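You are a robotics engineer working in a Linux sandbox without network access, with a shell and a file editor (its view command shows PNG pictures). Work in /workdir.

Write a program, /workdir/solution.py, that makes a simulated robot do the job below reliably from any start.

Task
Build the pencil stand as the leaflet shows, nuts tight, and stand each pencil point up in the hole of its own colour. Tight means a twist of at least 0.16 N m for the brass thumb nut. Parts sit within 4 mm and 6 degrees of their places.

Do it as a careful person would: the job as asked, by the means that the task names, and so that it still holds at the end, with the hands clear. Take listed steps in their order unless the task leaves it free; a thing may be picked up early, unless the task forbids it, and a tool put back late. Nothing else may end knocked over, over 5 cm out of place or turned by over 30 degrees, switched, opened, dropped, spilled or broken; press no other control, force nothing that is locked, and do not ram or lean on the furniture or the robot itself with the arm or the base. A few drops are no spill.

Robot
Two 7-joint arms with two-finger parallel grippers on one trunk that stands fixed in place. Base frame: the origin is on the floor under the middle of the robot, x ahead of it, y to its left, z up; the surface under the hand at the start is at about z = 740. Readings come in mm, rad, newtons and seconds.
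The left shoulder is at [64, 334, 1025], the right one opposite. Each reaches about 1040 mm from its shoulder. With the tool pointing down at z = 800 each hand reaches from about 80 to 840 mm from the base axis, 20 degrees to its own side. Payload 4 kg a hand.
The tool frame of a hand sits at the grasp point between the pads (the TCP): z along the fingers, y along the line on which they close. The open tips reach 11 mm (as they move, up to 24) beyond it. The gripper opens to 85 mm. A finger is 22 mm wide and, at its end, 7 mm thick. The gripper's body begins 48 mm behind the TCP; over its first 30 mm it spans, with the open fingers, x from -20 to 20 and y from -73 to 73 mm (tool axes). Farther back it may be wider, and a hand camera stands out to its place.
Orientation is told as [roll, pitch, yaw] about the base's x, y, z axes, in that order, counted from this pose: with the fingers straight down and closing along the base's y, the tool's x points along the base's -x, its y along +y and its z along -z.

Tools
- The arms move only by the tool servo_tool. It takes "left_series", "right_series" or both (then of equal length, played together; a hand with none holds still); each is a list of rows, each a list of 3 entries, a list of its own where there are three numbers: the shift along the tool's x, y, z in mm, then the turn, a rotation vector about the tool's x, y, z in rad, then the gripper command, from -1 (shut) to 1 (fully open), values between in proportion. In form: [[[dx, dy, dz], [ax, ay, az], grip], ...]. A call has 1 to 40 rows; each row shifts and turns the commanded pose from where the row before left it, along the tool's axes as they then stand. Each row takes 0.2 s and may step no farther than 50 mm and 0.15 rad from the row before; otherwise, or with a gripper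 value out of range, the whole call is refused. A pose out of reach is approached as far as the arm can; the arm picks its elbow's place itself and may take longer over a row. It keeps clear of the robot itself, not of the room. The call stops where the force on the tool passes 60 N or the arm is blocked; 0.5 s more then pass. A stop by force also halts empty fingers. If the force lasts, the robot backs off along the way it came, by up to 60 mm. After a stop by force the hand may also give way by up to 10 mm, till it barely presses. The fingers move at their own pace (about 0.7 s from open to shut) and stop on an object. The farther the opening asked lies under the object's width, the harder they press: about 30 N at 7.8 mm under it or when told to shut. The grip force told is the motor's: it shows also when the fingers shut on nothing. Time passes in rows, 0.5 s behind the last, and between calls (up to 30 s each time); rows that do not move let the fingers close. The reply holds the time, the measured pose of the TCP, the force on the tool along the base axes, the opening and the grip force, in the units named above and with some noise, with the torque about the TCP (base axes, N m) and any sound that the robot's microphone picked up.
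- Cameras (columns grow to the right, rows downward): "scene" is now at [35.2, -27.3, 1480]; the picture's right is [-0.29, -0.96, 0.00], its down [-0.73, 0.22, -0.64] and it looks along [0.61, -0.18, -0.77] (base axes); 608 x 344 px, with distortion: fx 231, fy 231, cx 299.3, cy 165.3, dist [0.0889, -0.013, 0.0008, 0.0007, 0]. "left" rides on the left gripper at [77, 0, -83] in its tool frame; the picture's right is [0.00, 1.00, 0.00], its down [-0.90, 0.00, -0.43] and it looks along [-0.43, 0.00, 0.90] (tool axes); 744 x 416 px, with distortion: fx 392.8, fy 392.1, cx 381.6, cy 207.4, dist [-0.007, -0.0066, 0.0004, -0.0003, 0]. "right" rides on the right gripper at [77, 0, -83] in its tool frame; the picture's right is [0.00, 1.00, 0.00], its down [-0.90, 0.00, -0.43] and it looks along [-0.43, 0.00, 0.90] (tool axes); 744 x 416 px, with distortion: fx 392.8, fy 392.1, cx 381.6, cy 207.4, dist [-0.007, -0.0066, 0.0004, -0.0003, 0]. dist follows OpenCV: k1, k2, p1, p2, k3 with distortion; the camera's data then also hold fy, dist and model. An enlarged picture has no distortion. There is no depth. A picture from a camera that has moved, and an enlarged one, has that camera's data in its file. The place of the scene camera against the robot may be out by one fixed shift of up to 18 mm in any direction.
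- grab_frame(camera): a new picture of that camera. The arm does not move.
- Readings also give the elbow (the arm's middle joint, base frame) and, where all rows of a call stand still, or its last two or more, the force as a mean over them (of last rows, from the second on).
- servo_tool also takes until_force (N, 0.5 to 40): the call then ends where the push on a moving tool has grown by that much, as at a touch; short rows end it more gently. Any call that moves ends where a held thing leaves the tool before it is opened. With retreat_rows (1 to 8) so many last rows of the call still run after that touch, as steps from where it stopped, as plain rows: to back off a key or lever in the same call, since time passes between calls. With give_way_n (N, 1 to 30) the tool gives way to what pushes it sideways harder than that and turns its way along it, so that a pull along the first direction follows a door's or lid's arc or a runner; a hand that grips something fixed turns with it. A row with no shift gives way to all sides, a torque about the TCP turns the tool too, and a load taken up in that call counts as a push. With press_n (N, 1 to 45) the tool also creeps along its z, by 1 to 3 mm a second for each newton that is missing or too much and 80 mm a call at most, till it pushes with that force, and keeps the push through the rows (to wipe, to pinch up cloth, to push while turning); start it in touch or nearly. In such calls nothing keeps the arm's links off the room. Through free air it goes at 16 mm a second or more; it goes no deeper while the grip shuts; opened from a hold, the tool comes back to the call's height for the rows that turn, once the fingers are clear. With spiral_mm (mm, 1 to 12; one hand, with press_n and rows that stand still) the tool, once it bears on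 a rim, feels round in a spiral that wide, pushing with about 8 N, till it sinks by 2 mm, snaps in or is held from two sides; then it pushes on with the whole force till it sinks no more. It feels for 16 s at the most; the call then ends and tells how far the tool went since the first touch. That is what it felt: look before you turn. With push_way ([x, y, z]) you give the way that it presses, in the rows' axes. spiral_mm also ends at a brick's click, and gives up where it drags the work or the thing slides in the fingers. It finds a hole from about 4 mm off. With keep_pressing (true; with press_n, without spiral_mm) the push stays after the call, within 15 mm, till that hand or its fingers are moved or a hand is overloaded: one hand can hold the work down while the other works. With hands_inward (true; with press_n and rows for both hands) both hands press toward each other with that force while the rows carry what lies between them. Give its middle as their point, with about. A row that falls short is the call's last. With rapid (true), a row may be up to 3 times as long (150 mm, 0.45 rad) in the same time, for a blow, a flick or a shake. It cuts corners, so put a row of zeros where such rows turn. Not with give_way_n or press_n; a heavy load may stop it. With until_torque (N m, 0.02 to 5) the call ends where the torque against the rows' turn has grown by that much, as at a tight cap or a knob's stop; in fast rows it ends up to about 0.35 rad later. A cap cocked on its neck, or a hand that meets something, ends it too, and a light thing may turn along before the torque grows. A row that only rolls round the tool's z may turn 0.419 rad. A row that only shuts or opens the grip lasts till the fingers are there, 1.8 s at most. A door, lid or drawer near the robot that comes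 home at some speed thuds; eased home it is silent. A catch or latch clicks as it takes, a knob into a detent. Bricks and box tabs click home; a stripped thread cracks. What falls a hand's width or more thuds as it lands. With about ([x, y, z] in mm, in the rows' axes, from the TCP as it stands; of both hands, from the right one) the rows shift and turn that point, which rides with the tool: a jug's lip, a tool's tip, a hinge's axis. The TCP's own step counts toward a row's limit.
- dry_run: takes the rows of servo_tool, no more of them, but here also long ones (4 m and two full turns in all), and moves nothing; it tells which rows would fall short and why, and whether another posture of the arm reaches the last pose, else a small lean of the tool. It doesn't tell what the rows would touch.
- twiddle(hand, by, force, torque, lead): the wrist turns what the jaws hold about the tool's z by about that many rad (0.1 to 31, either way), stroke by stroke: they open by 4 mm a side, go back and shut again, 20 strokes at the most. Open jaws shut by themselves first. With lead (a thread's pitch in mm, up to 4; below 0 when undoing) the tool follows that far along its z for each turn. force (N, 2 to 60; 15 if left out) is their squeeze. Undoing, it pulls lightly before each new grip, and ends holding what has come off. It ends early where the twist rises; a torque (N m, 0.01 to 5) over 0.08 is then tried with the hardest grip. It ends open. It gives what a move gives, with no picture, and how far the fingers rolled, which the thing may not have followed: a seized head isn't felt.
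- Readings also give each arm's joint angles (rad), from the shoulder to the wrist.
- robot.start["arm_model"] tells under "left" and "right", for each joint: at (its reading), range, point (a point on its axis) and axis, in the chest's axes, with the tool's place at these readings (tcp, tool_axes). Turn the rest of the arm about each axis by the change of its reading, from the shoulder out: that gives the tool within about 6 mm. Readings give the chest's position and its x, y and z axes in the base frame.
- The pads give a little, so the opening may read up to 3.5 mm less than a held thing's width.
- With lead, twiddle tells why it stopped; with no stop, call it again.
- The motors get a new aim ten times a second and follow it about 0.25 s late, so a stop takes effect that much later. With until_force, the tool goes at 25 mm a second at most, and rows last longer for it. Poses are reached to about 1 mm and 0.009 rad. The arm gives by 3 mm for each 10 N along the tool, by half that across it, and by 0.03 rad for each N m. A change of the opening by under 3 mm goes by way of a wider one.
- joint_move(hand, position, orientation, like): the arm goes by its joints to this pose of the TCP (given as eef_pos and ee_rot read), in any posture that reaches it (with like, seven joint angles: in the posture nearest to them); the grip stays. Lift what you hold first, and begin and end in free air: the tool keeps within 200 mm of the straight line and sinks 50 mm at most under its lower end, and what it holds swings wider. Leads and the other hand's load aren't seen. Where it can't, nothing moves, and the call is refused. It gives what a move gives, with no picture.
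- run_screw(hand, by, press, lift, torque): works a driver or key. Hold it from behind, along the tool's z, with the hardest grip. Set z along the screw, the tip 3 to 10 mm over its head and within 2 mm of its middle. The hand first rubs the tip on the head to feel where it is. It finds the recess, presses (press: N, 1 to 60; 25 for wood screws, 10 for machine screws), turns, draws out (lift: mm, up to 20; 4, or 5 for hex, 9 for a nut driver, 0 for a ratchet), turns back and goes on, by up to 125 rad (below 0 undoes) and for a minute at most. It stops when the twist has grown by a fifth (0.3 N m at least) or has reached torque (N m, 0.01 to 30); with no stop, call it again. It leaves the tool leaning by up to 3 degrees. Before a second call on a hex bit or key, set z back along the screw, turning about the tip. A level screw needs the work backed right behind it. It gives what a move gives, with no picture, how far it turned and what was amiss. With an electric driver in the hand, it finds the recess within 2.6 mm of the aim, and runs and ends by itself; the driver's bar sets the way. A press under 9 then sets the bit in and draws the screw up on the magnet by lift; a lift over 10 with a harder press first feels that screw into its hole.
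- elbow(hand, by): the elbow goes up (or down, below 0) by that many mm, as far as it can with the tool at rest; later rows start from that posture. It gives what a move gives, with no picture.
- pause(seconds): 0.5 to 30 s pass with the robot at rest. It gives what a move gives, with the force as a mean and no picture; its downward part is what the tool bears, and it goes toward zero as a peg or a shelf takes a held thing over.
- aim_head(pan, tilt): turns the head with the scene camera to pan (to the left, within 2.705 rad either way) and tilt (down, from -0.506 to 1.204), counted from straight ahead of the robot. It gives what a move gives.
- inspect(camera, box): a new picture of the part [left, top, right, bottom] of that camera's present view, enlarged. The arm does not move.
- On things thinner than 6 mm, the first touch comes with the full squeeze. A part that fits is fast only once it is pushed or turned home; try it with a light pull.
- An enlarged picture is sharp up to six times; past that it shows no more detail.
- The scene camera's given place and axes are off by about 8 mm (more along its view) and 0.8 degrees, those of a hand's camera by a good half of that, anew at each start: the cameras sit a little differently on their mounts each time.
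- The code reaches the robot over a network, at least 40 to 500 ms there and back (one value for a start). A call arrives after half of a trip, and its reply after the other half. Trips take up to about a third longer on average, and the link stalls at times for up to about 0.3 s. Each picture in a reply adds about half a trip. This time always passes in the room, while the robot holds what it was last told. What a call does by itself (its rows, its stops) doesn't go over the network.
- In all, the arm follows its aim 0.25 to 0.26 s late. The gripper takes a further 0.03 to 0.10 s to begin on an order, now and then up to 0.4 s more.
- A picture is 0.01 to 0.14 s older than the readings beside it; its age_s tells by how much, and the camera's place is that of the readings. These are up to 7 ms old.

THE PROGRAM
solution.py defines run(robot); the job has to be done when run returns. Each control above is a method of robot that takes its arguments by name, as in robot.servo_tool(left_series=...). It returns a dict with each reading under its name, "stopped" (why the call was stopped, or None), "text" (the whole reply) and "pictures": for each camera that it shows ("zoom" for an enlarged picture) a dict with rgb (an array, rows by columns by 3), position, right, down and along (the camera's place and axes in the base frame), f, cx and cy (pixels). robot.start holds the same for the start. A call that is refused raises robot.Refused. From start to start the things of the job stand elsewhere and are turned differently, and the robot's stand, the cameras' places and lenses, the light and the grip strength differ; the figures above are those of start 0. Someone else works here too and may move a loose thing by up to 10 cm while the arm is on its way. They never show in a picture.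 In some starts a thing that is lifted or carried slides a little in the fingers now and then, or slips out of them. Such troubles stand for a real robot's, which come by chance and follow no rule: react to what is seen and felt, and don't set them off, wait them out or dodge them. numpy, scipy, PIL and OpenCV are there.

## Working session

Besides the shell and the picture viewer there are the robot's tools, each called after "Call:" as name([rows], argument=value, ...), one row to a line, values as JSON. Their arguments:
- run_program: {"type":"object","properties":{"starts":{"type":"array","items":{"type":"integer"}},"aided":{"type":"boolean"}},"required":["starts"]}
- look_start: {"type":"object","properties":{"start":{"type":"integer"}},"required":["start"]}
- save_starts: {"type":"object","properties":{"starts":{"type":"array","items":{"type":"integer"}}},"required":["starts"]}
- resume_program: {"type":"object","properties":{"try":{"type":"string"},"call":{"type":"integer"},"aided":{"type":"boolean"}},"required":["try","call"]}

Start 0 reads:
time: 0.0
left_eef_pos: [376.2, 10.2, 1034.6]
left_ee_rot: [0.0, -0.002, 0.0]
left_contact_force: [-0.1, 0.0, 0.4]
left_torque: [-0.03, -0.07, -0.01]
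left_grip_width: 85.1
left_finger_force: 0.1
left_joint angles: [0.737, 0.353, -0.075, 1.463, 0.026, 1.325, 2.328]
left_elbow: [171.3, 239.9, 1421.2]
right_eef_pos: [477.3, -496.6, 1083.0]
right_ee_rot: [0.0, 0.0, 0.0]
right_contact_force: [0.0, 0.5, -0.2]
right_torque: [0.03, 0.03, 0.01]
right_grip_width: 85.3
right_finger_force: 0.1
right_joint angles: [0.206, 0.41, 0.918, 1.361, -0.323, 1.525, -2.456]
right_elbow: [229.8, -302.6, 1410.8]
chest position: [-0.0, -0.0, 1024.9]
chest axes: [[1.0, 0.0, 0.0], [0.0, 1.0, 0.0], [0.0, 0.0, 1.0]]
head pan, tilt: [-0.29, 0.874]
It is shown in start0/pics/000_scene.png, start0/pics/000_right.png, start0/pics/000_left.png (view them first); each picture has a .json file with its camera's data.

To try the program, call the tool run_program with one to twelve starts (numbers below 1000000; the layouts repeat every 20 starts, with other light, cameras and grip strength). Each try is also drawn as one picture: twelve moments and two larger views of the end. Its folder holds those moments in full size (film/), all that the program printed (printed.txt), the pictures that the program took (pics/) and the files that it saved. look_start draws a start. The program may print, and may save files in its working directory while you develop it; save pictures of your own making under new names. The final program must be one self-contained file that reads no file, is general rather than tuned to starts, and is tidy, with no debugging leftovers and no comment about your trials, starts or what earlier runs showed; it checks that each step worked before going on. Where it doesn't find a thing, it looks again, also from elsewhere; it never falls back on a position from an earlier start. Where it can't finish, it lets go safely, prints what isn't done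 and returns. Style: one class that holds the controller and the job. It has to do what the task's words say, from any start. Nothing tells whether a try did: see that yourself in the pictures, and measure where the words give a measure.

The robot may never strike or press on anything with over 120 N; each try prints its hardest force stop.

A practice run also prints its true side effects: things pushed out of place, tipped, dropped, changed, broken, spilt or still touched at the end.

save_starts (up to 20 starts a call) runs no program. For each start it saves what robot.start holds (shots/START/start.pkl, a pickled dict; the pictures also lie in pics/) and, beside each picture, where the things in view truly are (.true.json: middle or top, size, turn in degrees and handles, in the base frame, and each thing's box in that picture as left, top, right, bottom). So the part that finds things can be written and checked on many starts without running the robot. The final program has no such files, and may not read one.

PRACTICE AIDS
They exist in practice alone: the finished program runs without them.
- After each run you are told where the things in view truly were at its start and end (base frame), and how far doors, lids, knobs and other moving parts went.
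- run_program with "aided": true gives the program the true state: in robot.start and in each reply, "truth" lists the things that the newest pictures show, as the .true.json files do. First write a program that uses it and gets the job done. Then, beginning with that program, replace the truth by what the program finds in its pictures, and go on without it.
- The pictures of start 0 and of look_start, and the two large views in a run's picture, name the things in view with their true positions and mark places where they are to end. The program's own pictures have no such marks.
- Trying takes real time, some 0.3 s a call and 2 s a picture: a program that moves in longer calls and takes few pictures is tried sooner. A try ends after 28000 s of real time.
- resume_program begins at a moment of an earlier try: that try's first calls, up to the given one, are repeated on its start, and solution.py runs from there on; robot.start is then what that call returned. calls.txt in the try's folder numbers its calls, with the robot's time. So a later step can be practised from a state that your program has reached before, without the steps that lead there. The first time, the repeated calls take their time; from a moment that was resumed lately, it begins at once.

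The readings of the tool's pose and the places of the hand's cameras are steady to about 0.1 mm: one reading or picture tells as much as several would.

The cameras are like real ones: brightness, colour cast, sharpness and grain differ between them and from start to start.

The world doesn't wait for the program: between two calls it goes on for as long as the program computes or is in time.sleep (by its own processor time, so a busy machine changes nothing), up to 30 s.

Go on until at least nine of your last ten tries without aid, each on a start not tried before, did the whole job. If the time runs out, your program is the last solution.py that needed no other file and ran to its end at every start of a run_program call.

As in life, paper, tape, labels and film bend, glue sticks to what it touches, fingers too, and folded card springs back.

```bash
cd /workdir; ls -laR . | head -50; cat start0/pics/*.json; nproc; free -g; python3 -c "import cv2, numpy, scipy; print(cv2.__version__, numpy.__version__, scipy.__version__)"
```

```text
.:
total 16
drwxr-xr-x  4 agent agent 4096 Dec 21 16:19 .
drwxr-xr-x 22 root  root  4096 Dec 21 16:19 ..
drwxr-xr-x  2 agent agent 4096 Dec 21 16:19 pics
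drwxr-xr-x  3 agent agent 4096 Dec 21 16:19 start0

./pics:
total 8
drwxr-xr-x 2 agent agent 4096 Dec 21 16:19 .
drwxr-xr-x 4 agent agent 4096 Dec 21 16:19 ..

./start0:
total 12
drwxr-xr-x 3 agent agent 4096 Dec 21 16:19 .
drwxr-xr-x 4 agent agent 4096 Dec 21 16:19 ..
drwxr-xr-x 2 agent agent 4096 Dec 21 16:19 pics

./start0/pics:
total 968
drwxr-xr-x 2 agent agent   4096 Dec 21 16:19 .
drwxr-xr-x 3 agent agent   4096 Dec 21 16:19 ..
-rw-r--r-- 1 agent agent    272 Jan  1  1970 000_left.json
-rw-r--r-- 1 agent agent 337049 Jan  1  1970 000_left.png
-rw-r--r-- 1 agent agent    275 Jan  1  1970 000_right.json
-rw-r--r-- 1 agent agent 354339 Jan  1  1970 000_right.png
-rw-r--r-- 1 agent agent    271 Jan  1  1970 000_scene.json
-rw-r--r-- 1 agent agent 272975 Jan  1  1970 000_scene.png
{"position": [299.0, 9.5, 1116.8], "right": [-0.0012, 1.0, -0.0014], "down": [0.9024, 0.0017, 0.4308], "along": [0.4308, -0.0007, -0.9024], "f": 392.8, "cx": 381.6, "cy": 207.4, "fy": 392.1, "dist": [-0.007, -0.0066, 0.0004, -0.0003, 0], "model": "radial", "age_s": 0.037}{"position": [400.0, -495.9, 1167.0], "right": [-0.0009, 1.0, -0.0008], "down": [0.9027, 0.0012, 0.4302], "along": [0.4302, -0.0003, -0.9027], "f": 392.8, "cx": 381.6, "cy": 207.4, "fy": 392.1, "dist": [-0.007, -0.0066, 0.0004, -0.0003, 0], "model": "radial", "age_s": 0.033}{"position": [35.2, -27.3, 1480.0], "right": [-0.286, -0.9582, 0.0], "down": [-0.7349, 0.2193, -0.6418], "along": [0.615, -0.1835, -0.7669], "f": 231.0, "cx": 299.3, "cy": 165.3, "fy": 231.0, "dist": [0.0889, -0.013, 0.0008, 0.0007, 0], "model": "radial", "age_s": 0.046}2
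               total        used        free      shared  buff/cache   available
Mem:               3           0           3           0           0           3
Swap:              0           0           0
4.12.0 2.3.5 1.16.1
```

View /workdir/start0/pics/000_scene.png

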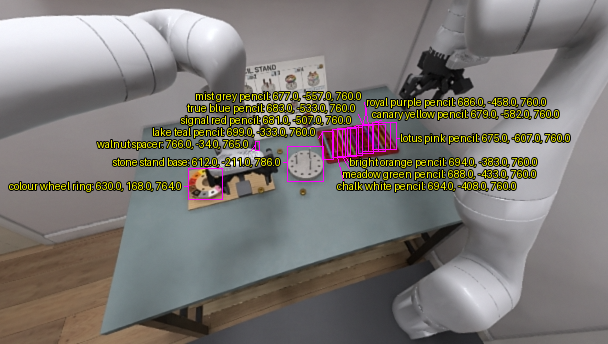

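View /workdir/start0/pics/000_right.png

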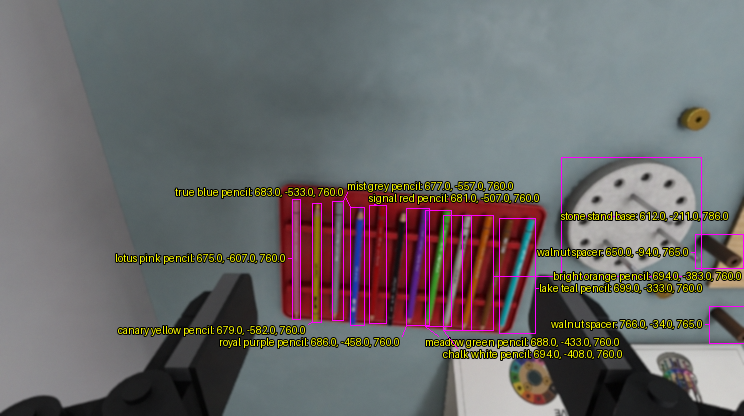

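View /workdir/start0/pics/000_left.png

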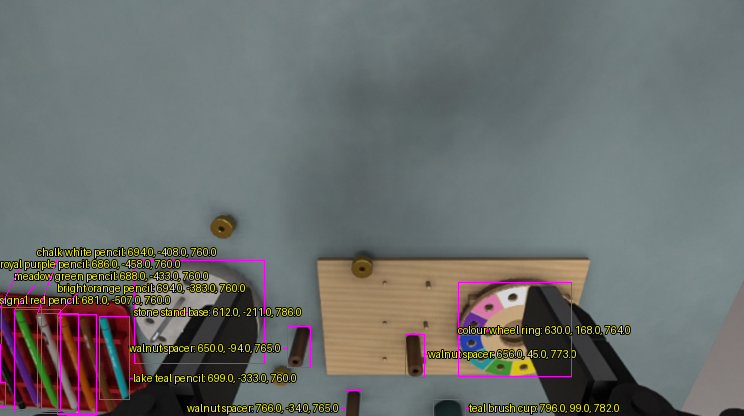

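Call:
save_starts(starts=[0,1,2,3,4,5,6,7,8,9,10,11,12,13,14,15,16,17,18,19])

```text
shots/0: start.pkl, pics/000_scene.true.json, pics/000_right.true.json, pics/000_left.true.json
shots/1: start.pkl, pics/000_scene.true.json, pics/000_right.true.json, pics/000_left.true.json
shots/2: start.pkl, pics/000_scene.true.json, pics/000_right.true.json, pics/000_left.true.json
shots/3: start.pkl, pics/000_scene.true.json, pics/000_right.true.json, pics/000_left.true.json
shots/4: start.pkl, pics/000_scene.true.json, pics/000_right.true.json, pics/000_left.true.json
shots/5: start.pkl, pics/000_scene.true.json, pics/000_right.true.json, pics/000_left.true.json
shots/6: start.pkl, pics/000_scene.true.json, pics/000_right.true.json, pics/000_left.true.json
shots/7: start.pkl, pics/000_scene.true.json, pics/000_right.true.json, pics/000_left.true.json
shots/8: start.pkl, pics/000_scene.true.json, pics/000_right.true.json, pics/000_left.true.json
shots/9: start.pkl, pics/000_scene.true.json, pics/000_right.true.json, pics/000_left.true.json
shots/10: start.pkl, pics/000_scene.true.json, pics/000_right.true.json, pics/000_left.true.json
shots/11: start.pkl, pics/000_scene.true.json, pics/000_right.true.json, pics/000_left.true.json
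shots/12: start.pkl, pics/000_scene.true.json, pics/000_right.true.json, pics/000_left.true.json
shots/13: start.pkl, pics/000_scene.true.json, pics/000_right.true.json, pics/000_left.true.json
shots/14: start.pkl, pics/000_scene.true.json, pics/000_right.true.json, pics/000_left.true.json
shots/15: start.pkl, pics/000_scene.true.json, pics/000_right.true.json, pics/000_left.true.json
shots/16: start.pkl, pics/000_scene.true.json, pics/000_right.true.json, pics/000_left.true.json
shots/17: start.pkl, pics/000_scene.true.json, pics/000_right.true.json, pics/000_left.true.json
shots/18: start.pkl, pics/000_scene.true.json, pics/000_right.true.json, pics/000_left.true.json
shots/19: start.pkl, pics/000_scene.true.json, pics/000_right.true.json, pics/000_left.true.json
```

```bash
cd /workdir; ls -R shots/0; for c in scene left right; do echo == $c; cat shots/0/pics/000_$c.true.json; echo; done; python3 -c "
import pickle
s=pickle.load(open('shots/0/start.pkl','rb'))
for k,v in s.items():
    if k=='pictures':
        for c,p in v.items(): print(c,{a:(b if a!='rgb' else b.shape) for a,b in p.items()})
    else: print(k,repr(v))
"
```

```text
shots/0:
pics
start.pkl

shots/0/pics:
000_left.json
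000_left.png
000_left.true.json
000_right.json
000_right.png
000_right.true.json
000_scene.json
000_scene.png
000_scene.true.json
== scene
{"time_s": 0.0, "things": [{"name": "stone stand base", "centre": [612.0, -211.0, 786.0], "size": [143.0, 143.0, 92.0], "yaw": -90.0, "tilt": 0, "foot_top_z": [740.0, 832.0], "box": [287, 146, 323, 181]}, {"name": "walnut spacer", "centre": [656.0, 45.0, 773.0], "size": [18.0, 18.0, 50.0], "yaw": 45.0, "tilt": 0, "foot_top_z": [748.0, 798.0]}, {"name": "walnut spacer", "centre": [766.0, -34.0, 765.0], "size": [18.0, 18.0, 50.0], "yaw": -28.0, "tilt": 0, "foot_top_z": [740.0, 790.0], "box": [255, 141, 259, 150]}, {"name": "walnut spacer", "centre": [650.0, -94.0, 765.0], "size": [18.0, 18.0, 50.0], "yaw": -180.0, "tilt": 0, "foot_top_z": [740.0, 790.0]}, {"name": "colour wheel ring", "centre": [630.0, 168.0, 764.0], "size": [139.0, 139.0, 8.0], "yaw": -15.0, "tilt": 0, "foot_top_z": [760.0, 768.0], "box": [188, 168, 222, 199]}, {"name": "teal brush cup", "centre": [796.0, 99.0, 782.0], "size": [40.0, 40.0, 85.0], "yaw": 91.0, "tilt": 0, "foot_top_z": [740.0, 825.0]}, {"name": "signal red pencil", "centre": [681.0, -507.0, 760.0], "size": [175.0, 8.0, 8.0], "yaw": 175.0, "tilt": 0, "foot_top_z": [756.0, 764.0], "box": [358, 125, 373, 153]}, {"name": "bright orange pencil", "centre": [694.0, -383.0, 760.0], "size": [175.0, 8.0, 8.0], "yaw": 175.0, "tilt": 0, "foot_top_z": [756.0, 764.0], "box": [332, 129, 345, 157]}, {"name": "canary yellow pencil", "centre": [679.0, -582.0, 760.0], "size": [175.0, 8.0, 8.0], "yaw": -5.0, "tilt": 0, "foot_top_z": [756.0, 764.0], "box": [372, 122, 390, 149]}, {"name": "meadow green pencil", "centre": [688.0, -433.0, 760.0], "size": [175.0, 8.0, 8.0], "yaw": 175.0, "tilt": 0, "foot_top_z": [756.0, 764.0],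 "box": [342, 128, 356, 156]}, {"name": "lake teal pencil", "centre": [699.0, -333.0, 760.0], "size": [175.0, 8.0, 8.0], "yaw": 175.0, "tilt": 0, "foot_top_z": [756.0, 764.0], "box": [322, 131, 333, 159]}, {"name": "true blue pencil", "centre": [683.0, -533.0, 760.0], "size": [175.0, 8.0, 8.0], "yaw": -5.0, "tilt": 0, "foot_top_z": [756.0, 764.0], "box": [362, 124, 378, 151]}, {"name": "royal purple pencil", "centre": [686.0, -458.0, 760.0], "size": [175.0, 8.0, 8.0], "yaw": 175.0, "tilt": 0, "foot_top_z": [756.0, 764.0], "box": [347, 127, 362, 155]}, {"name": "lotus pink pencil", "centre": [675.0, -607.0, 760.0], "size": [175.0, 8.0, 8.0], "yaw": 175.0, "tilt": 0, "foot_top_z": [756.0, 764.0], "box": [378, 122, 396, 149]}, {"name": "chalk white pencil", "centre": [694.0, -408.0, 760.0], "size": [175.0, 8.0, 8.0], "yaw": 175.0, "tilt": 0, "foot_top_z": [756.0, 764.0], "box": [337, 128, 350, 156]}, {"name": "mist grey pencil", "centre": [677.0, -557.0, 760.0], "size": [175.0, 8.0, 8.0], "yaw": 175.0, "tilt": 0, "foot_top_z": [756.0, 764.0], "box": [368, 124, 385, 151]}]}
== left
{"time_s": 0.0, "things": [{"name": "stone stand base", "centre": [612.0, -211.0, 786.0], "size": [143.0, 143.0, 92.0], "yaw": -90.0, "tilt": 0, "foot_top_z": [740.0, 832.0], "box": [134, 260, 264, 363]}, {"name": "walnut spacer", "centre": [656.0, 45.0, 773.0], "size": [18.0, 18.0, 50.0], "yaw": 45.0, "tilt": 0, "foot_top_z": [748.0, 798.0], "box": [405, 334, 424, 377]}, {"name": "walnut spacer", "centre": [766.0, -34.0, 765.0], "size": [18.0, 18.0, 50.0], "yaw": -28.0, "tilt": 0, "foot_top_z": [740.0, 790.0], "box": [345, 390, 361, 426]}, {"name": "walnut spacer", "centre": [650.0, -94.0, 765.0], "size": [18.0, 18.0, 50.0], "yaw": -180.0, "tilt": 0, "foot_top_z": [740.0, 790.0], "box": [287, 326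, 310, 367]}, {"name": "colour wheel ring", "centre": [630.0, 168.0, 764.0], "size": [139.0, 139.0, 8.0], "yaw": -15.0, "tilt": 0, "foot_top_z": [760.0, 768.0], "box": [458, 282, 571, 376]}, {"name": "teal brush cup", "centre": [796.0, 99.0, 782.0], "size": [40.0, 40.0, 85.0], "yaw": 91.0, "tilt": 0, "foot_top_z": [740.0, 825.0], "box": [433, 399, 465, 426]}, {"name": "signal red pencil", "centre": [681.0, -507.0, 760.0], "size": [175.0, 8.0, 8.0], "yaw": 175.0, "tilt": 0, "foot_top_z": [756.0, 764.0], "box": [-3, 382, 5, 406]}, {"name": "bright orange pencil", "centre": [694.0, -383.0, 760.0], "size": [175.0, 8.0, 8.0], "yaw": 175.0, "tilt": 0, "foot_top_z": [756.0, 764.0], "box": [57, 314, 96, 414]}, {"name": "canary yellow pencil", "centre": [679.0, -582.0, 760.0], "size": [175.0, 8.0, 8.0], "yaw": -5.0, "tilt": 0, "foot_top_z": [756.0, 764.0]}, {"name": "meadow green pencil", "centre": [688.0, -433.0, 760.0], "size": [175.0, 8.0, 8.0], "yaw": 175.0, "tilt": 0, "foot_top_z": [756.0, 764.0], "box": [14, 309, 60, 411]}, {"name": "lake teal pencil", "centre": [699.0, -333.0, 760.0], "size": [175.0, 8.0, 8.0], "yaw": 175.0, "tilt": 0, "foot_top_z": [756.0, 764.0], "box": [99, 316, 129, 399]}, {"name": "true blue pencil", "centre": [683.0, -533.0, 760.0], "size": [175.0, 8.0, 8.0], "yaw": -5.0, "tilt": 0, "foot_top_z": [756.0, 764.0]}, {"name": "royal purple pencil", "centre": [686.0, -458.0, 760.0], "size": [175.0, 8.0, 8.0], "yaw": 175.0, "tilt": 0, "foot_top_z": [756.0, 764.0], "box": [-5, 307, 41, 409]}, {"name": "lotus pink pencil", "centre": [675.0, -607.0, 760.0], "size": [175.0, 8.0, 8.0], "yaw": 175.0, "tilt": 0, "foot_top_z": [756.0, 764.0]}, {"name": "chalk white pencil", "centre": [694.0, -408.0, 760.0], "size": [175.0, 8.0, 8.0], "yaw": 175.0, "tilt": 0, "foot_top_z":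 [756.0, 764.0], "box": [37, 313, 78, 413]}, {"name": "mist grey pencil", "centre": [677.0, -557.0, 760.0], "size": [175.0, 8.0, 8.0], "yaw": 175.0, "tilt": 0, "foot_top_z": [756.0, 764.0]}]}
== right
{"time_s": 0.0, "things": [{"name": "stone stand base", "centre": [612.0, -211.0, 786.0], "size": [143.0, 143.0, 92.0], "yaw": -90.0, "tilt": 0, "foot_top_z": [740.0, 832.0], "box": [561, 157, 701, 276]}, {"name": "walnut spacer", "centre": [656.0, 45.0, 773.0], "size": [18.0, 18.0, 50.0], "yaw": 45.0, "tilt": 0, "foot_top_z": [748.0, 798.0]}, {"name": "walnut spacer", "centre": [766.0, -34.0, 765.0], "size": [18.0, 18.0, 50.0], "yaw": -28.0, "tilt": 0, "foot_top_z": [740.0, 790.0], "box": [709, 306, 752, 343]}, {"name": "walnut spacer", "centre": [650.0, -94.0, 765.0], "size": [18.0, 18.0, 50.0], "yaw": -180.0, "tilt": 0, "foot_top_z": [740.0, 790.0], "box": [695, 234, 743, 268]}, {"name": "colour wheel ring", "centre": [630.0, 168.0, 764.0], "size": [139.0, 139.0, 8.0], "yaw": -15.0, "tilt": 0, "foot_top_z": [760.0, 768.0]}, {"name": "teal brush cup", "centre": [796.0, 99.0, 782.0], "size": [40.0, 40.0, 85.0], "yaw": 91.0, "tilt": 0, "foot_top_z": [740.0, 825.0]}, {"name": "signal red pencil", "centre": [681.0, -507.0, 760.0], "size": [175.0, 8.0, 8.0], "yaw": 175.0, "tilt": 0, "foot_top_z": [756.0, 764.0], "box": [369, 205, 386, 323]}, {"name": "bright orange pencil", "centre": [694.0, -383.0, 760.0], "size": [175.0, 8.0, 8.0], "yaw": 175.0, "tilt": 0, "foot_top_z": [756.0, 764.0], "box": [462, 215, 493, 330]}, {"name": "canary yellow pencil", "centre": [679.0, -582.0, 760.0], "size": [175.0, 8.0, 8.0], "yaw": -5.0, "tilt": 0, "foot_top_z": [756.0, 764.0], "box": [312, 203, 321, 322]}, {"name": "meadow green pencil", "centre": [688.0, -433.0, 760.0], "size": [175.0, 8.0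, 8.0], "yaw": 175.0, "tilt": 0, "foot_top_z": [756.0, 764.0], "box": [425, 210, 451, 326]}, {"name": "lake teal pencil", "centre": [699.0, -333.0, 760.0], "size": [175.0, 8.0, 8.0], "yaw": 175.0, "tilt": 0, "foot_top_z": [756.0, 764.0], "box": [499, 218, 535, 333]}, {"name": "true blue pencil", "centre": [683.0, -533.0, 760.0], "size": [175.0, 8.0, 8.0], "yaw": -5.0, "tilt": 0, "foot_top_z": [756.0, 764.0], "box": [350, 207, 364, 325]}, {"name": "royal purple pencil", "centre": [686.0, -458.0, 760.0], "size": [175.0, 8.0, 8.0], "yaw": 175.0, "tilt": 0, "foot_top_z": [756.0, 764.0], "box": [406, 208, 429, 325]}, {"name": "lotus pink pencil", "centre": [675.0, -607.0, 760.0], "size": [175.0, 8.0, 8.0], "yaw": 175.0, "tilt": 0, "foot_top_z": [756.0, 764.0], "box": [292, 199, 300, 319]}, {"name": "chalk white pencil", "centre": [694.0, -408.0, 760.0], "size": [175.0, 8.0, 8.0], "yaw": 175.0, "tilt": 0, "foot_top_z": [756.0, 764.0], "box": [443, 215, 471, 330]}, {"name": "mist grey pencil", "centre": [677.0, -557.0, 760.0], "size": [175.0, 8.0, 8.0], "yaw": 175.0, "tilt": 0, "foot_top_z": [756.0, 764.0], "box": [332, 201, 343, 320]}]}
stopped None
text 'time: 0.0\nleft_eef_pos: [376.2, 10.2, 1034.6]\nleft_ee_rot: [0.0, -0.002, 0.0]\nleft_contact_force: [-0.1, 0.0, 0.4]\nleft_torque: [-0.03, -0.07, -0.01]\nleft_grip_width: 85.1\nleft_finger_force: 0.1\nleft_joint angles: [0.737, 0.353, -0.075, 1.463, 0.026, 1.325, 2.328]\nleft_elbow: [171.3, 239.9, 1421.2]\nright_eef_pos: [477.3, -496.6, 1083.0]\nright_ee_rot: [0.0, 0.0, 0.0]\nright_contact_force: [0.0, 0.5, -0.2]\nright_torque: [0.03, 0.03, 0.01]\nright_grip_width: 85.3\nright_finger_force: 0.1\nright_joint angles: [0.206, 0.41, 0.918, 1.361, -0.323, 1.525, -2.456]\nright_elbow: [229.8, -302.6, 1410.8]\nchest position: [-0.0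, -0.0, 1024.9]\nchest axes: [[1.0, 0.0, 0.0], [0.0, 1.0, 0.0], [0.0, 0.0, 1.0]]\nhead pan, tilt: [-0.29, 0.874]'
time 0.0
left_eef_pos [376.2, 10.2, 1034.6]
left_ee_rot [0.0, -0.002, 0.0]
left_contact_force [-0.1, 0.0, 0.4]
left_torque [-0.03, -0.07, -0.01]
left_grip_width 85.1
left_finger_force 0.1
left_joint angles [0.737, 0.353, -0.075, 1.463, 0.026, 1.325, 2.328]
left_elbow [171.3, 239.9, 1421.2]
right_eef_pos [477.3, -496.6, 1083.0]
right_ee_rot [0.0, 0.0, 0.0]
right_contact_force [0.0, 0.5, -0.2]
right_torque [0.03, 0.03, 0.01]
right_grip_width 85.3
right_finger_force 0.1
right_joint angles [0.206, 0.41, 0.918, 1.361, -0.323, 1.525, -2.456]
right_elbow [229.8, -302.6, 1410.8]
chest position [-0.0, -0.0, 1024.9]
chest axes [[1.0, 0.0, 0.0], [0.0, 1.0, 0.0], [0.0, 0.0, 1.0]]
head pan, tilt [-0.29, 0.874]
scene {'position': array([  35.2,  -27.3, 1480. ]), 'right': array([-0.286 , -0.9582,  0.    ]), 'down': array([-0.7349,  0.2193, -0.6418]), 'along': array([ 0.615 , -0.1835, -0.7669]), 'f': 231.0, 'cx': 299.3, 'cy': 165.3, 'fy': 231.0, 'dist': array([ 0.0889, -0.013 ,  0.0008,  0.0007,  0.    ]), 'model': 'radial', 'age_s': 0.046, 'rgb': (344, 608, 3)}
right {'position': array([ 400. , -495.9, 1167. ]), 'right': array([-9.e-04,  1.e+00, -8.e-04]), 'down': array([0.9027, 0.0012, 0.4302]), 'along': array([ 4.302e-01, -3.000e-04, -9.027e-01]), 'f': 392.8, 'cx': 381.6, 'cy': 207.4, 'fy': 392.1, 'dist': array([-0.007 , -0.0066,  0.0004, -0.0003,  0.    ]), 'model': 'radial', 'age_s': 0.033, 'rgb': (416, 744, 3)}
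left {'position': array([ 299. ,    9.5, 1116.8]), 'right': array([-0.0012,  1.    , -0.0014]), 'down': array([0.9024, 0.0017, 0.4308]), 'along': array([ 4.308e-01, -7.000e-04, -9.024e-01]), 'f': 392.8, 'cx': 381.6, 'cy': 207.4, 'fy': 392.1, 'dist': array([-0.007 , -0.0066,  0.0004, -0.0003,  0.    ]), 'model': 'radial', 'age_s': 0.037, 'rgb': (416, 744, 3)}
arm_model {'left': {'at': [0.7367, 0.35308, -0.07418, 1.46259, 0.02688, 1.3254, 2.32809], 'range': [[-3.05433, 3.05433], [-2.19911, 2.19911], [-3.05433, 3.05433], [0.03491, 2.53073], [-3.05433, 3.05433], [-2.04204, 2.04204], [-3.05433, 3.05433]], 'point': [[60.0, 330.0, -128.4], [63.6, 334.0, 0.0], [121.8, 289.8, 197.4], [171.1, 236.5, 395.0], [305.5, 85.3, 344.8], [376.1, 10.5, 319.2], [376.2, 10.2, 151.8]], 'axis': [[0.0, 0.0, -1.0], [0.6719, 0.7407, 0.0], [0.2561, -0.2323, 0.9383], [0.7215, 0.6919, -0.0256], [0.6672, -0.7047, -0.2414], [0.7263, 0.6874, 0.0005], [0.0014, -0.0008, -1.0]], 'slides': [False, False, False, False, False, False, False], 'tcp': [376.4, 10.1, 9.7], 'tool_axes': [[-1.0, -0.0006, -0.0014], [-0.0006, 1.0, -0.0008], [0.0014, -0.0008, -1.0]]}, 'right': {'at': [0.20577, 0.4098, 0.91874, 1.36101, -0.32254, 1.52489, -2.4555], 'range': [[-3.05433, 3.05433], [-2.19911, 2.19911], [-3.05433, 3.05433], [0.03491, 2.53073], [-3.05433, 3.05433], [-2.04204, 2.04204], [-3.05433, 3.05433]], 'point': [[60.0, -330.0, -128.4], [61.1, -335.3, 0.0], [144.4, -324.4, 193.0], [230.2, -302.5, 383.9], [395.1, -429.7, 372.4], [477.1, -496.6, 367.6], [477.3, -496.5, 200.2]], 'axis': [[0.0, 0.0, 1.0], [-0.2043, 0.9789, 0.0], [-0.39, -0.0814, -0.9172], [0.5897, 0.743, -0.3166], [-0.773, 0.6328, 0.0454], [0.6335, 0.7738, 0.0], [-0.0003, 0.0003, 1.0]], 'slides': [False, False, False, False, False, False, False], 'tcp': [477.3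, -496.5, 58.1], 'tool_axes': [[-1.0, -0.0001, -0.0003], [-0.0001, 1.0, -0.0003], [0.0003, -0.0003, -1.0]]}}
```

```bash
cd /workdir; mkdir -p tmp; python3 -c "
from PIL import Image
for g in range(4):
    W=Image.new('RGB',(608*2+0,344*3))
    for i in range(5):
        s=g*5+i
        W.paste(Image.open(f'shots/{s}/pics/000_scene.png'),((i%2)*608,(i//2)*344))
    W.save(f'tmp/scenes{g}.png')
"
python3 -c "
import json,pickle
for s in range(20):
    T={}
    for c in ['scene','left','right']:
        for t in json.load(open(f'shots/{s}/pics/000_{c}.true.json'))['things']:
            T[(t['name'],tuple(t['centre']))]=t
    st=pickle.load(open(f'shots/{s}/start.pkl','rb'))
    print('== start',s,st['left_eef_pos'],st['right_eef_pos'],st['head pan, tilt'],st['chest position'])
    for k,t in T.items():
        print('   ',t['name'],t['centre'],t['size'],t['yaw'],t['tilt'])
" > tmp/truths.txt; head -100 tmp/truths.txt
```

```text
== start 0 [376.2, 10.2, 1034.6] [477.3, -496.6, 1083.0] [-0.29, 0.874] [-0.0, -0.0, 1024.9]
    stone stand base [612.0, -211.0, 786.0] [143.0, 143.0, 92.0] -90.0 0
    walnut spacer [656.0, 45.0, 773.0] [18.0, 18.0, 50.0] 45.0 0
    walnut spacer [766.0, -34.0, 765.0] [18.0, 18.0, 50.0] -28.0 0
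    walnut spacer [650.0, -94.0, 765.0] [18.0, 18.0, 50.0] -180.0 0
    colour wheel ring [630.0, 168.0, 764.0] [139.0, 139.0, 8.0] -15.0 0
    teal brush cup [796.0, 99.0, 782.0] [40.0, 40.0, 85.0] 91.0 0
    signal red pencil [681.0, -507.0, 760.0] [175.0, 8.0, 8.0] 175.0 0
    bright orange pencil [694.0, -383.0, 760.0] [175.0, 8.0, 8.0] 175.0 0
    canary yellow pencil [679.0, -582.0, 760.0] [175.0, 8.0, 8.0] -5.0 0
    meadow green pencil [688.0, -433.0, 760.0] [175.0, 8.0, 8.0] 175.0 0
    lake teal pencil [699.0, -333.0, 760.0] [175.0, 8.0, 8.0] 175.0 0
    true blue pencil [683.0, -533.0, 760.0] [175.0, 8.0, 8.0] -5.0 0
    royal purple pencil [686.0, -458.0, 760.0] [175.0, 8.0, 8.0] 175.0 0
    lotus pink pencil [675.0, -607.0, 760.0] [175.0, 8.0, 8.0] 175.0 0
    chalk white pencil [694.0, -408.0, 760.0] [175.0, 8.0, 8.0] 175.0 0
    mist grey pencil [677.0, -557.0, 760.0] [175.0, 8.0, 8.0] 175.0 0
== start 1 [373.3, -45.1, 1046.6] [477.3, -581.4, 1027.6] [-0.278, 0.932] [0.0, 0.1, 1024.7]
    stone stand base [649.0, -204.0, 786.0] [143.0, 143.0, 92.0] 175.0 0
    walnut spacer [471.0, -41.0, 748.0] [18.0, 18.0, 50.0] -80.0 90
    walnut spacer [549.0, 1.0, 773.0] [18.0, 18.0, 50.0] -136.0 0
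    walnut spacer [579.0, -69.0, 773.0] [18.0, 18.0, 50.0] -17.0 0
    colour wheel ring [589.0, 161.0, 764.0] [139.0, 139.0, 8.0] -15.0 0
    teal brush cup [433.0, 80.0, 782.0] [40.0, 40.0, 85.0] -147.0 0
    signal red pencil [599.0, -525.0, 760.0] [175.0, 8.0, 8.0] 178.0 0
    bright orange pencil [606.0, -400.0, 760.0] [175.0, 8.0, 8.0] 178.0 0
    canary yellow pencil [601.0, -600.0, 760.0] [175.0, 8.0, 8.0] -2.0 0
    meadow green pencil [602.0, -450.0, 760.0] [175.0, 8.0, 8.0] 178.0 0
    lake teal pencil [607.0, -350.0, 760.0] [175.0, 8.0, 8.0] 178.0 0
    true blue pencil [603.0, -550.0, 760.0] [175.0, 8.0, 8.0] -2.0 0
    royal purple pencil [601.0, -475.0, 760.0] [175.0, 8.0, 8.0] 178.0 0
    lotus pink pencil [598.0, -625.0, 760.0] [175.0, 8.0, 8.0] 178.0 0
    chalk white pencil [607.0, -425.0, 760.0] [175.0, 8.0, 8.0] 178.0 0
    mist grey pencil [598.0, -575.0, 760.0] [175.0, 8.0, 8.0] 178.0 0
== start 2 [375.4, 24.0, 1006.6] [458.3, -547.0, 1039.4] [-0.19, 0.913] [0.1, 0.1, 1024.7]
    stone stand base [579.0, -179.0, 786.0] [143.0, 143.0, 92.0] -87.0 0
    walnut spacer [470.0, 154.0, 765.0] [18.0, 18.0, 50.0] -121.0 0
    walnut spacer [750.0, -9.0, 765.0] [18.0, 18.0, 50.0] 2.0 0
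    walnut spacer [707.0, -120.0, 765.0] [18.0, 18.0, 50.0] -72.0 0
    colour wheel ring [588.0, 160.0, 764.0] [139.0, 139.0, 8.0] -15.0 0
    teal brush cup [713.0, 53.0, 782.0] [40.0, 40.0, 85.0] 94.0 0
    signal red pencil [606.0, -495.0, 760.0] [175.0, 8.0, 8.0] -178.0 0
    bright orange pencil [603.0, -370.0, 760.0] [175.0, 8.0, 8.0] -178.0 0
    canary yellow pencil [613.0, -570.0, 760.0] [175.0, 8.0, 8.0] 2.0 0
    meadow green pencil [603.0, -420.0, 760.0] [175.0, 8.0, 8.0] -178.0 0
    lake teal pencil [601.0, -320.0, 760.0] [175.0, 8.0, 8.0] -178.0 0
    true blue pencil [611.0, -520.0, 760.0] [175.0, 8.0, 8.0] 2.0 0
    royal purple pencil [604.0, -445.0, 760.0] [175.0, 8.0, 8.0] -178.0 0
    lotus pink pencil [612.0, -595.0, 760.0] [175.0, 8.0, 8.0] -178.0 0
    chalk white pencil [606.0, -395.0, 760.0] [175.0, 8.0, 8.0] -178.0 0
    mist grey pencil [608.0, -545.0, 760.0] [175.0, 8.0, 8.0] -178.0 0
== start 3 [376.1, -11.2, 1006.9] [426.8, -430.1, 1095.5] [-0.222, 0.942] [-0.1, 0.1, 1024.8]
    stone stand base [507.0, -203.0, 786.0] [143.0, 143.0, 92.0] -177.0 0
    walnut spacer [715.0, 103.0, 765.0] [18.0, 18.0, 50.0] -39.0 0
    walnut spacer [717.0, -19.0, 765.0] [18.0, 18.0, 50.0] 72.0 0
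    walnut spacer [552.0, 34.0, 773.0] [18.0, 18.0, 50.0] 19.0 0
    colour wheel ring [589.0, 155.0, 764.0] [139.0, 139.0, 8.0] -19.0 0
    teal brush cup [636.0, -140.0, 782.0] [40.0, 40.0, 85.0] -97.0 0
    signal red pencil [596.0, -495.0, 760.0] [175.0, 8.0, 8.0] 179.0 0
    bright orange pencil [600.0, -370.0, 760.0] [175.0, 8.0, 8.0] 179.0 0
    canary yellow pencil [599.0, -570.0, 760.0] [175.0, 8.0, 8.0] -1.0 0
    meadow green pencil [597.0, -420.0, 760.0] [175.0, 8.0, 8.0] 179.0 0
    lake teal pencil [600.0, -320.0, 760.0] [175.0, 8.0, 8.0] 179.0 0
    true blue pencil [600.0, -520.0, 760.0] [175.0, 8.0, 8.0] -1.0 0
    royal purple pencil [597.0, -445.0, 760.0] [175.0, 8.0, 8.0] 179.0 0
    lotus pink pencil [597.0, -595.0, 760.0] [175.0, 8.0, 8.0] 179.0 0
    chalk white pencil [601.0, -395.0, 760.0] [175.0, 8.0, 8.0] 179.0 0
    mist grey pencil [595.0, -545.0, 760.0] [175.0, 8.0, 8.0] 179.0 0
== start 4 [373.8, -43.2, 1056.8] [448.0, -532.9, 984.8] [-0.257, 0.906] [0.3, -0.0, 1024.8]
    stone stand base [564.0, -196.0, 786.0] [143.0, 143.0, 92.0] -83.0 0
    walnut spacer [675.0, -59.0, 773.0] [18.0, 18.0, 50.0] 15.0 0
    walnut spacer [705.0, -132.0, 765.0] [18.0, 18.0, 50.0] -97.0 0
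    walnut spacer [716.0, 135.0, 765.0] [18.0, 18.0, 50.0] -48.0 0
    colour wheel ring [588.0, 160.0, 764.0] [139.0, 139.0, 8.0] -15.0 0
    teal brush cup [730.0, 23.0, 760.0] [40.0, 40.0, 85.0] 87.0 90
    signal red pencil [589.0, -529.0, 760.0] [175.0, 8.0, 8.0] 175.0 0
    bright orange pencil [602.0, -404.0, 760.0] [175.0, 8.0, 8.0] 175.0 0
    canary yellow pencil [587.0, -604.0, 760.0] [175.0, 8.0, 8.0] -5.0 0
    meadow green pencil [596.0, -454.0, 760.0] [175.0, 8.0, 8.0] 175.0 0
    lake teal pencil [606.0, -355.0, 760.0] [175.0, 8.0, 8.0] 175.0 0
    true blue pencil [591.0, -554.0, 760.0] [175.0, 8.0, 8.0] -5.0 0
    royal purple pencil [594.0, -479.0, 760.0] [175.0, 8.0, 8.0] 175.0 0
    lotus pink pencil [583.0, -629.0, 760.0] [175.0, 8.0, 8.0] 175.0 0
    chalk white pencil [602.0, -430.0, 760.0] [175.0, 8.0, 8.0] 175.0 0
    mist grey pencil [585.0, -579.0, 760.0] [175.0, 8.0, 8.0] 175.0 0
== start 5 [375.7, -20.1, 1000.9] [441.8, -503.6, 1065.3] [-0.223, 0.942] [0.1, -0.0, 1024.6]
    stone stand base [616.0, -191.0, 786.0] [143.0, 143.0, 92.0] -82.0 0
    walnut spacer [475.0, -91.0, 765.0] [18.0, 18.0, 50.0] -94.0 0
    walnut spacer [412.0, 108.0, 765.0] [18.0, 18.0, 50.0] -49.0 0
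    walnut spacer [618.0, -53.0, 773.0] [18.0, 18.0, 50.0] 107.0 0
    colour wheel ring [596.0, 159.0, 764.0] [139.0, 139.0, 8.0] -15.0 0
    teal brush cup [488.0, -202.0, 782.0] [40.0, 40.0, 85.0] 53.0 0
    signal red pencil [602.0, -523.0, 760.0] [175.0, 8.0, 8.0] 166.0 0
    bright orange pencil [635.0, -402.0, 760.0] [175.0, 8.0, 8.0] 166.0 0
    canary yellow pencil [588.0, -596.0, 760.0] [175.0, 8.0, 8.0] -14.0 0
    meadow green pencil [621.0, -450.0, 760.0] [175.0, 8.0, 8.0] 166.0 0
    lake teal pencil [648.0, -354.0, 760.0] [175.0, 8.0, 8.0] 166.0 0
    true blue pencil [600.0, -548.0, 760.0] [175.0, 8.0, 8.0] -14.0 0
    royal purple pencil [615.0, -474.0, 760.0] [175.0, 8.0, 8.0] 166.0 0
    lotus pink pencil [579.0, -620.0, 760.0] [175.0, 8.0, 8.0] 166.0 0
```

View /workdir/tmp/scenes0.png

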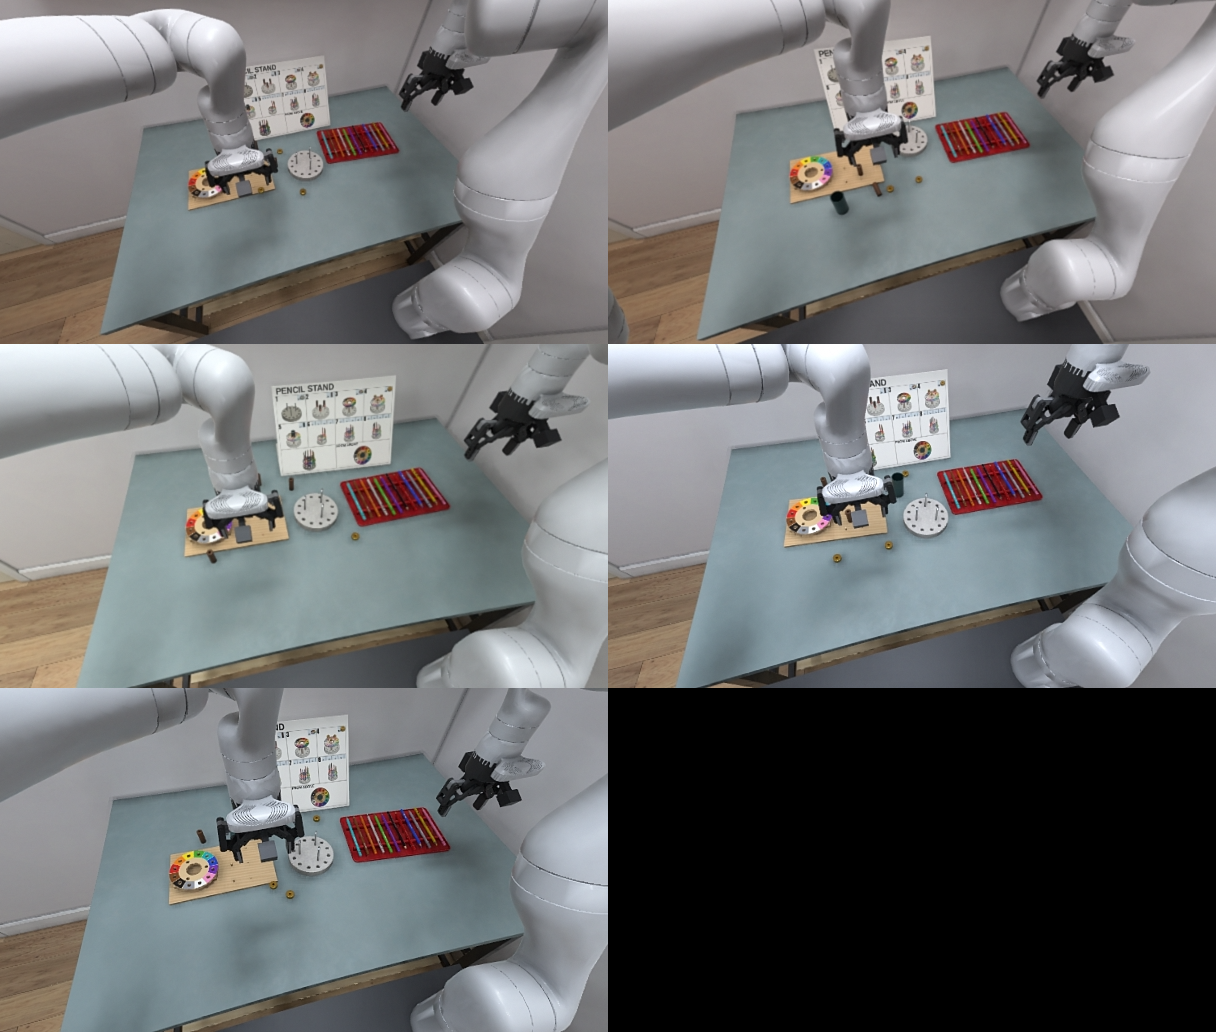

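```bash
cd /workdir; python3 -c "
import json,pickle
for s in range(20):
    T={}
    for c in ['scene','left','right']:
        for t in json.load(open(f'shots/{s}/pics/000_{c}.true.json'))['things']:
            T[(t['name'],tuple(t['centre']))]=t
    out=[]
    for k,t in T.items():
        if 'pencil' in t['name'] and 'teal' not in t['name'] and 'pink' not in t['name']: continue
        n=t['name'].split()
        out.append('%s(%d,%d,%d y%d%s)'%(n[1][:4],*t['centre'],t['yaw'],' T%d'%t['tilt'] if t['tilt'] else ''))
    print(s,' '.join(out))
    P=sorted([t for t in T.values() if 'pencil' in t['name']],key=lambda t:-t['centre'][1])
    print('     ',' '.join(t['name'].split()[1]+('>' if abs(t['yaw'])<90 else '<') for t in P))
"
```

```text
0 stan(612,-211,786 y-90) spac(656,45,773 y45) spac(766,-34,765 y-28) spac(650,-94,765 y-180) whee(630,168,764 y-15) brus(796,99,782 y91) teal(699,-333,760 y175) pink(675,-607,760 y175)
      teal< orange< white< green< purple< red< blue> grey< yellow> pink<
1 stan(649,-204,786 y175) spac(471,-41,748 y-80 T90) spac(549,1,773 y-136) spac(579,-69,773 y-17) whee(589,161,764 y-15) brus(433,80,782 y-147) teal(607,-350,760 y178) pink(598,-625,760 y178)
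      teal< orange< white< green< purple< red< blue> grey< yellow> pink<
2 stan(579,-179,786 y-87) spac(470,154,765 y-121) spac(750,-9,765 y2) spac(707,-120,765 y-72) whee(588,160,764 y-15) brus(713,53,782 y94) teal(601,-320,760 y-178) pink(612,-595,760 y-178)
      teal< orange< white< green< purple< red< blue> grey< yellow> pink<
3 stan(507,-203,786 y-177) spac(715,103,765 y-39) spac(717,-19,765 y72) spac(552,34,773 y19) whee(589,155,764 y-19) brus(636,-140,782 y-97) teal(600,-320,760 y179) pink(597,-595,760 y179)
      teal< orange< white< green< purple< red< blue> grey< yellow> pink<
4 stan(564,-196,786 y-83) spac(675,-59,773 y15) spac(705,-132,765 y-97) spac(716,135,765 y-48) whee(588,160,764 y-15) brus(730,23,760 y87 T90) teal(606,-355,760 y175) pink(583,-629,760 y175)
      teal< orange< white< green< purple< red< blue> grey< yellow> pink<
5 stan(616,-191,786 y-82) spac(475,-91,765 y-94) spac(412,108,765 y-49) spac(618,-53,773 y107) whee(596,159,764 y-15) brus(488,-202,782 y53) teal(648,-354,760 y166) pink(579,-620,760 y166)
      teal< orange< white< green< purple< red< blue> grey< yellow> pink<
6 stan(617,-208,786 y-92) spac(485,29,765 y164) spac(786,-13,765 y94) spac(784,-276,765 y-175) whee(638,160,764 y-15) brus(494,-34,782 y-83) teal(685,-356,760 y176) pink(665,-630,760 y176)
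      teal< orange< white< green< purple< red< blue> grey< yellow> pink<
7 stan(569,-206,786 y-8) spac(414,-216,765 y-45) spac(469,-86,748 y88 T90) spac(696,-64,765 y-34) whee(588,160,764 y-15) brus(715,-128,782 y135) teal(608,-340,760 y-179) pink(611,-615,760 y-179)
      teal< orange< white< green< purple< red< blue> grey< yellow> pink<
8 stan(645,-187,786 y-65) spac(671,-1,773 y0) spac(523,-175,765 y24) spac(398,55,765 y179) whee(588,160,764 y-15) brus(723,67,782 y-129) teal(625,-341,760 y-176) pink(644,-615,760 y-176)
      teal< orange< white< green< purple< red< blue> grey< yellow> pink<
9 stan(583,-191,786 y15) spac(392,19,765 y-147) spac(456,-161,765 y-34) spac(539,-34,773 y103) whee(577,152,764 y-14) brus(711,-134,782 y-2) teal(631,-340,760 y-177) pink(645,-615,760 y-177)
      teal< orange< white< green< purple< red< blue> grey< yellow> pink<
10 stan(578,-190,786 y-90) spac(723,61,765 y-55) spac(432,-238,765 y147) spac(635,4,773 y-42) whee(588,160,764 y-15) brus(695,-229,782 y130) teal(591,-329,760 y-179) pink(597,-604,760 y-179)
      teal< orange< white< green< purple< red< blue> grey< yellow> pink<
11 stan(516,-239,786 y19) spac(700,-319,765 y5) spac(404,-28,765 y102) spac(728,-275,765 y77) whee(597,107,764 y-17) brus(715,-182,782 y-1) teal(614,-402,760 y180) pink(612,-677,760 y180)
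      teal< orange< white< green< purple< red< blue> grey< yellow> pink<
12 stan(557,-196,786 y-93) spac(522,-93,765 y-114) spac(443,-33,765 y152) spac(443,115,765 y24) whee(588,160,764 y-15) brus(697,-134,782 y124) teal(590,-345,760 y-179) pink(597,-620,760 y-179)
      teal< orange< white< green< purple< red< blue> grey< yellow> pink<
13 stan(656,-305,786 y-166) spac(508,-346,765 y116) spac(719,-121,765 y120) spac(563,-135,773 y160) whee(588,60,764 y-15) brus(446,-166,782 y-18) teal(627,-452,760 y177) pink(615,-727,760 y177)
      teal< orange< white< green< purple< red< blue> grey< yellow> pink<
14 stan(502,-199,786 y86) spac(494,117,765 y86) spac(446,25,765 y159) spac(633,-198,765 y161) whee(638,160,764 y-15) brus(768,-179,782 y2) teal(669,-355,760 y-177) pink(685,-630,760 y-177)
      teal< orange< white< green< purple< red< blue> grey< yellow> pink<
15 stan(670,-212,786 y87) spac(458,-184,765 y58) spac(455,-109,765 y44) spac(451,-17,765 y-45) whee(588,160,764 y-15) brus(655,-117,776 y-49 T65) teal(626,-359,760 y174) pink(598,-632,760 y174)
      teal< orange< white< green< purple< red< blue> grey< yellow> pink<
16 stan(626,-209,786 y-85) spac(778,-226,765 y72) spac(510,-76,765 y-142) spac(766,-58,765 y-51) whee(638,160,764 y-15) brus(489,100,782 y81) teal(648,-336,760 y178) pink(638,-611,760 y178)
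      teal< orange< white< green< purple< red< blue> grey< yellow> pink<
17 stan(573,-173,786 y-87) spac(688,-206,765 y-66) spac(733,-98,765 y-44) spac(434,-99,765 y173) whee(608,158,764 y-20) brus(554,-52,790 y76) teal(619,-329,760 y-173) pink(653,-602,760 y-173)
      teal< orange< white< green< purple< red< blue> grey< yellow> pink<
18 stan(577,-209,786 y-94) spac(641,-87,765 y-6) spac(412,22,765 y-92) spac(696,-81,765 y92) whee(585,199,764 y-17) brus(611,68,790 y139) teal(595,-336,760 y-173) pink(626,-609,760 y-173)
      teal< orange< white< green< purple< red< blue> grey< yellow> pink<
19 stan(564,-239,786 y-85) spac(536,13,773 y117) spac(538,-83,773 y-28) spac(401,-33,765 y-83) whee(620,134,764 y-14) brus(584,-18,790 y-174) teal(586,-402,760 y-168) pink(644,-671,760 y-168)
      teal< orange< white< green< purple< red< blue> grey< yellow> pink<
```

Call:
look_start(start=7)

```text
time: 0.0
left_eef_pos: [376.3, 1.0, 1017.6]
left_ee_rot: [0.0, 0.0, 0.0]
left_contact_force: [1.0, 0.3, -0.3]
left_torque: [-0.02, 0.05, 0.03]
left_grip_width: 85.0
left_finger_force: 0.1
left_joint angles: [0.752, 0.379, -0.073, 1.478, 0.028, 1.285, 2.314]
left_elbow: [176.8, 225.6, 1417.6]
right_eef_pos: [482.8, -577.1, 1013.8]
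right_ee_rot: [0.0, 0.0, 0.0]
right_contact_force: [-0.5, -0.2, 0.3]
right_torque: [0.0, -0.02, 0.01]
right_grip_width: 85.1
right_finger_force: 0.0
right_joint angles: [-0.202, 0.482, 0.532, 1.384, -0.244, 1.342, -2.402]
right_elbow: [249.9, -376.2, 1398.5]
chest position: [-0.1, -0.1, 1024.7]
chest axes: [[1.0, 0.0, 0.0], [0.0, 1.0, 0.0], [0.0, 0.0, 1.0]]
head pan, tilt: [-0.284, 0.916]
pictures: runs/002_start7/pics/000_scene.png, runs/002_start7/pics/000_right.png, runs/002_start7/pics/000_left.png
```

```bash
cd /workdir; mkdir -p dev; cat > dev/base.py <<'EOF'
import math
import numpy as np
import cv2
from scipy.spatial.transform import Rotation as Rot

R0 = np.diag([-1.0, 1.0, -1.0])

def rpy(r, p, y):
    return Rot.from_euler('xyz', [r, p, y]).as_matrix() @ R0

class Ctl:
    def __init__(self, robot):
        self.robot = robot
        self.last = robot.start
        self.grip = {h: min(1.0, 2*robot.start[h+'_grip_width']/85-1) for h in ('left', 'right')}
        self.cmd = {h: self.pose(h) for h in ('left', 'right')}
    def pose(self, h):
        return np.array(self.last[h+'_eef_pos'], float), rpy(*self.last[h+'_ee_rot'])
    def rows(self, p0, Ra, p1, Rb, g, step=45, astep=0.14):
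        rv = Rot.from_matrix(Ra.T @ Rb).as_rotvec()
        n = max(1, math.ceil(np.linalg.norm(p1-p0)/step), math.ceil(np.linalg.norm(rv)/astep))
        out = []
        for i in range(n):
            Ri = Ra @ Rot.from_rotvec(rv*i/n).as_matrix()
            out.append([(Ri.T @ (p1-p0)/n).tolist(), (rv/n).tolist(), g])
        return out
    def move(self, h, p=None, R=None, g=None, step=45, **kw):
        p0, Ra = self.pose(h)
        p = p0 if p is None else np.array(p, float)
        R = Ra if R is None else R
        if g is not None: self.grip[h] = g
        rows = self.rows(p0, Ra, p, R, self.grip[h], step)
        for i in range(0, len(rows), 40):
            self.last = self.robot.servo_tool(**{h+'_series': rows[i:i+40]}, **kw)
        q, Q = self.pose(h)
        print(h, 'to', p.round(1), 'at', q, 'rot err', np.linalg.norm(Rot.from_matrix(Q.T@R).as_rotvec()).round(4), self.last['stopped'], 't', self.last['time'], list(self.last['pictures']))
        return self.last
EOF
cat dev/base.py > solution.py; cat >> solution.py <<'EOF'

def run(robot):
    c = Ctl(robot)
    r = c.move('left', [450, 400, 1050])
    print(r['text'])
    r = robot.aim_head(pan=-0.15, tilt=0.7)
    print(r['text'], list(r['pictures']))
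    r = robot.grab_frame(camera='scene')
    r = robot.inspect(camera='scene', box=[240, 50, 400, 180])
    print(r['text'], {k:(v if k!='rgb' else v.shape) for k,v in r['pictures']['zoom'].items()})
    c.move('right', [620, -200, 1020], rpy(0, -0.8, 0))
    r = robot.grab_frame(camera='right')
    for box in ([150,0,450,170],[350,0,650,170],[150,130,450,300],[350,130,650,300]):
        r = robot.inspect(camera='right', box=box)
        print({k:(v if k!='rgb' else v.shape) for k,v in r['pictures']['zoom'].items()})
    c.move('right', [600, -200, 920], rpy(0, 0, 0))
    r = robot.grab_frame(camera='right')
    c.move('right', [660, -470, 920], rpy(0, 0, 0))
    r = robot.grab_frame(camera='right')
    c.move('left', [620, 160, 860], rpy(0, 0, 0))
    r = robot.grab_frame(camera='left')
    print(r['text'])
EOF
```

```text
(no output)
```

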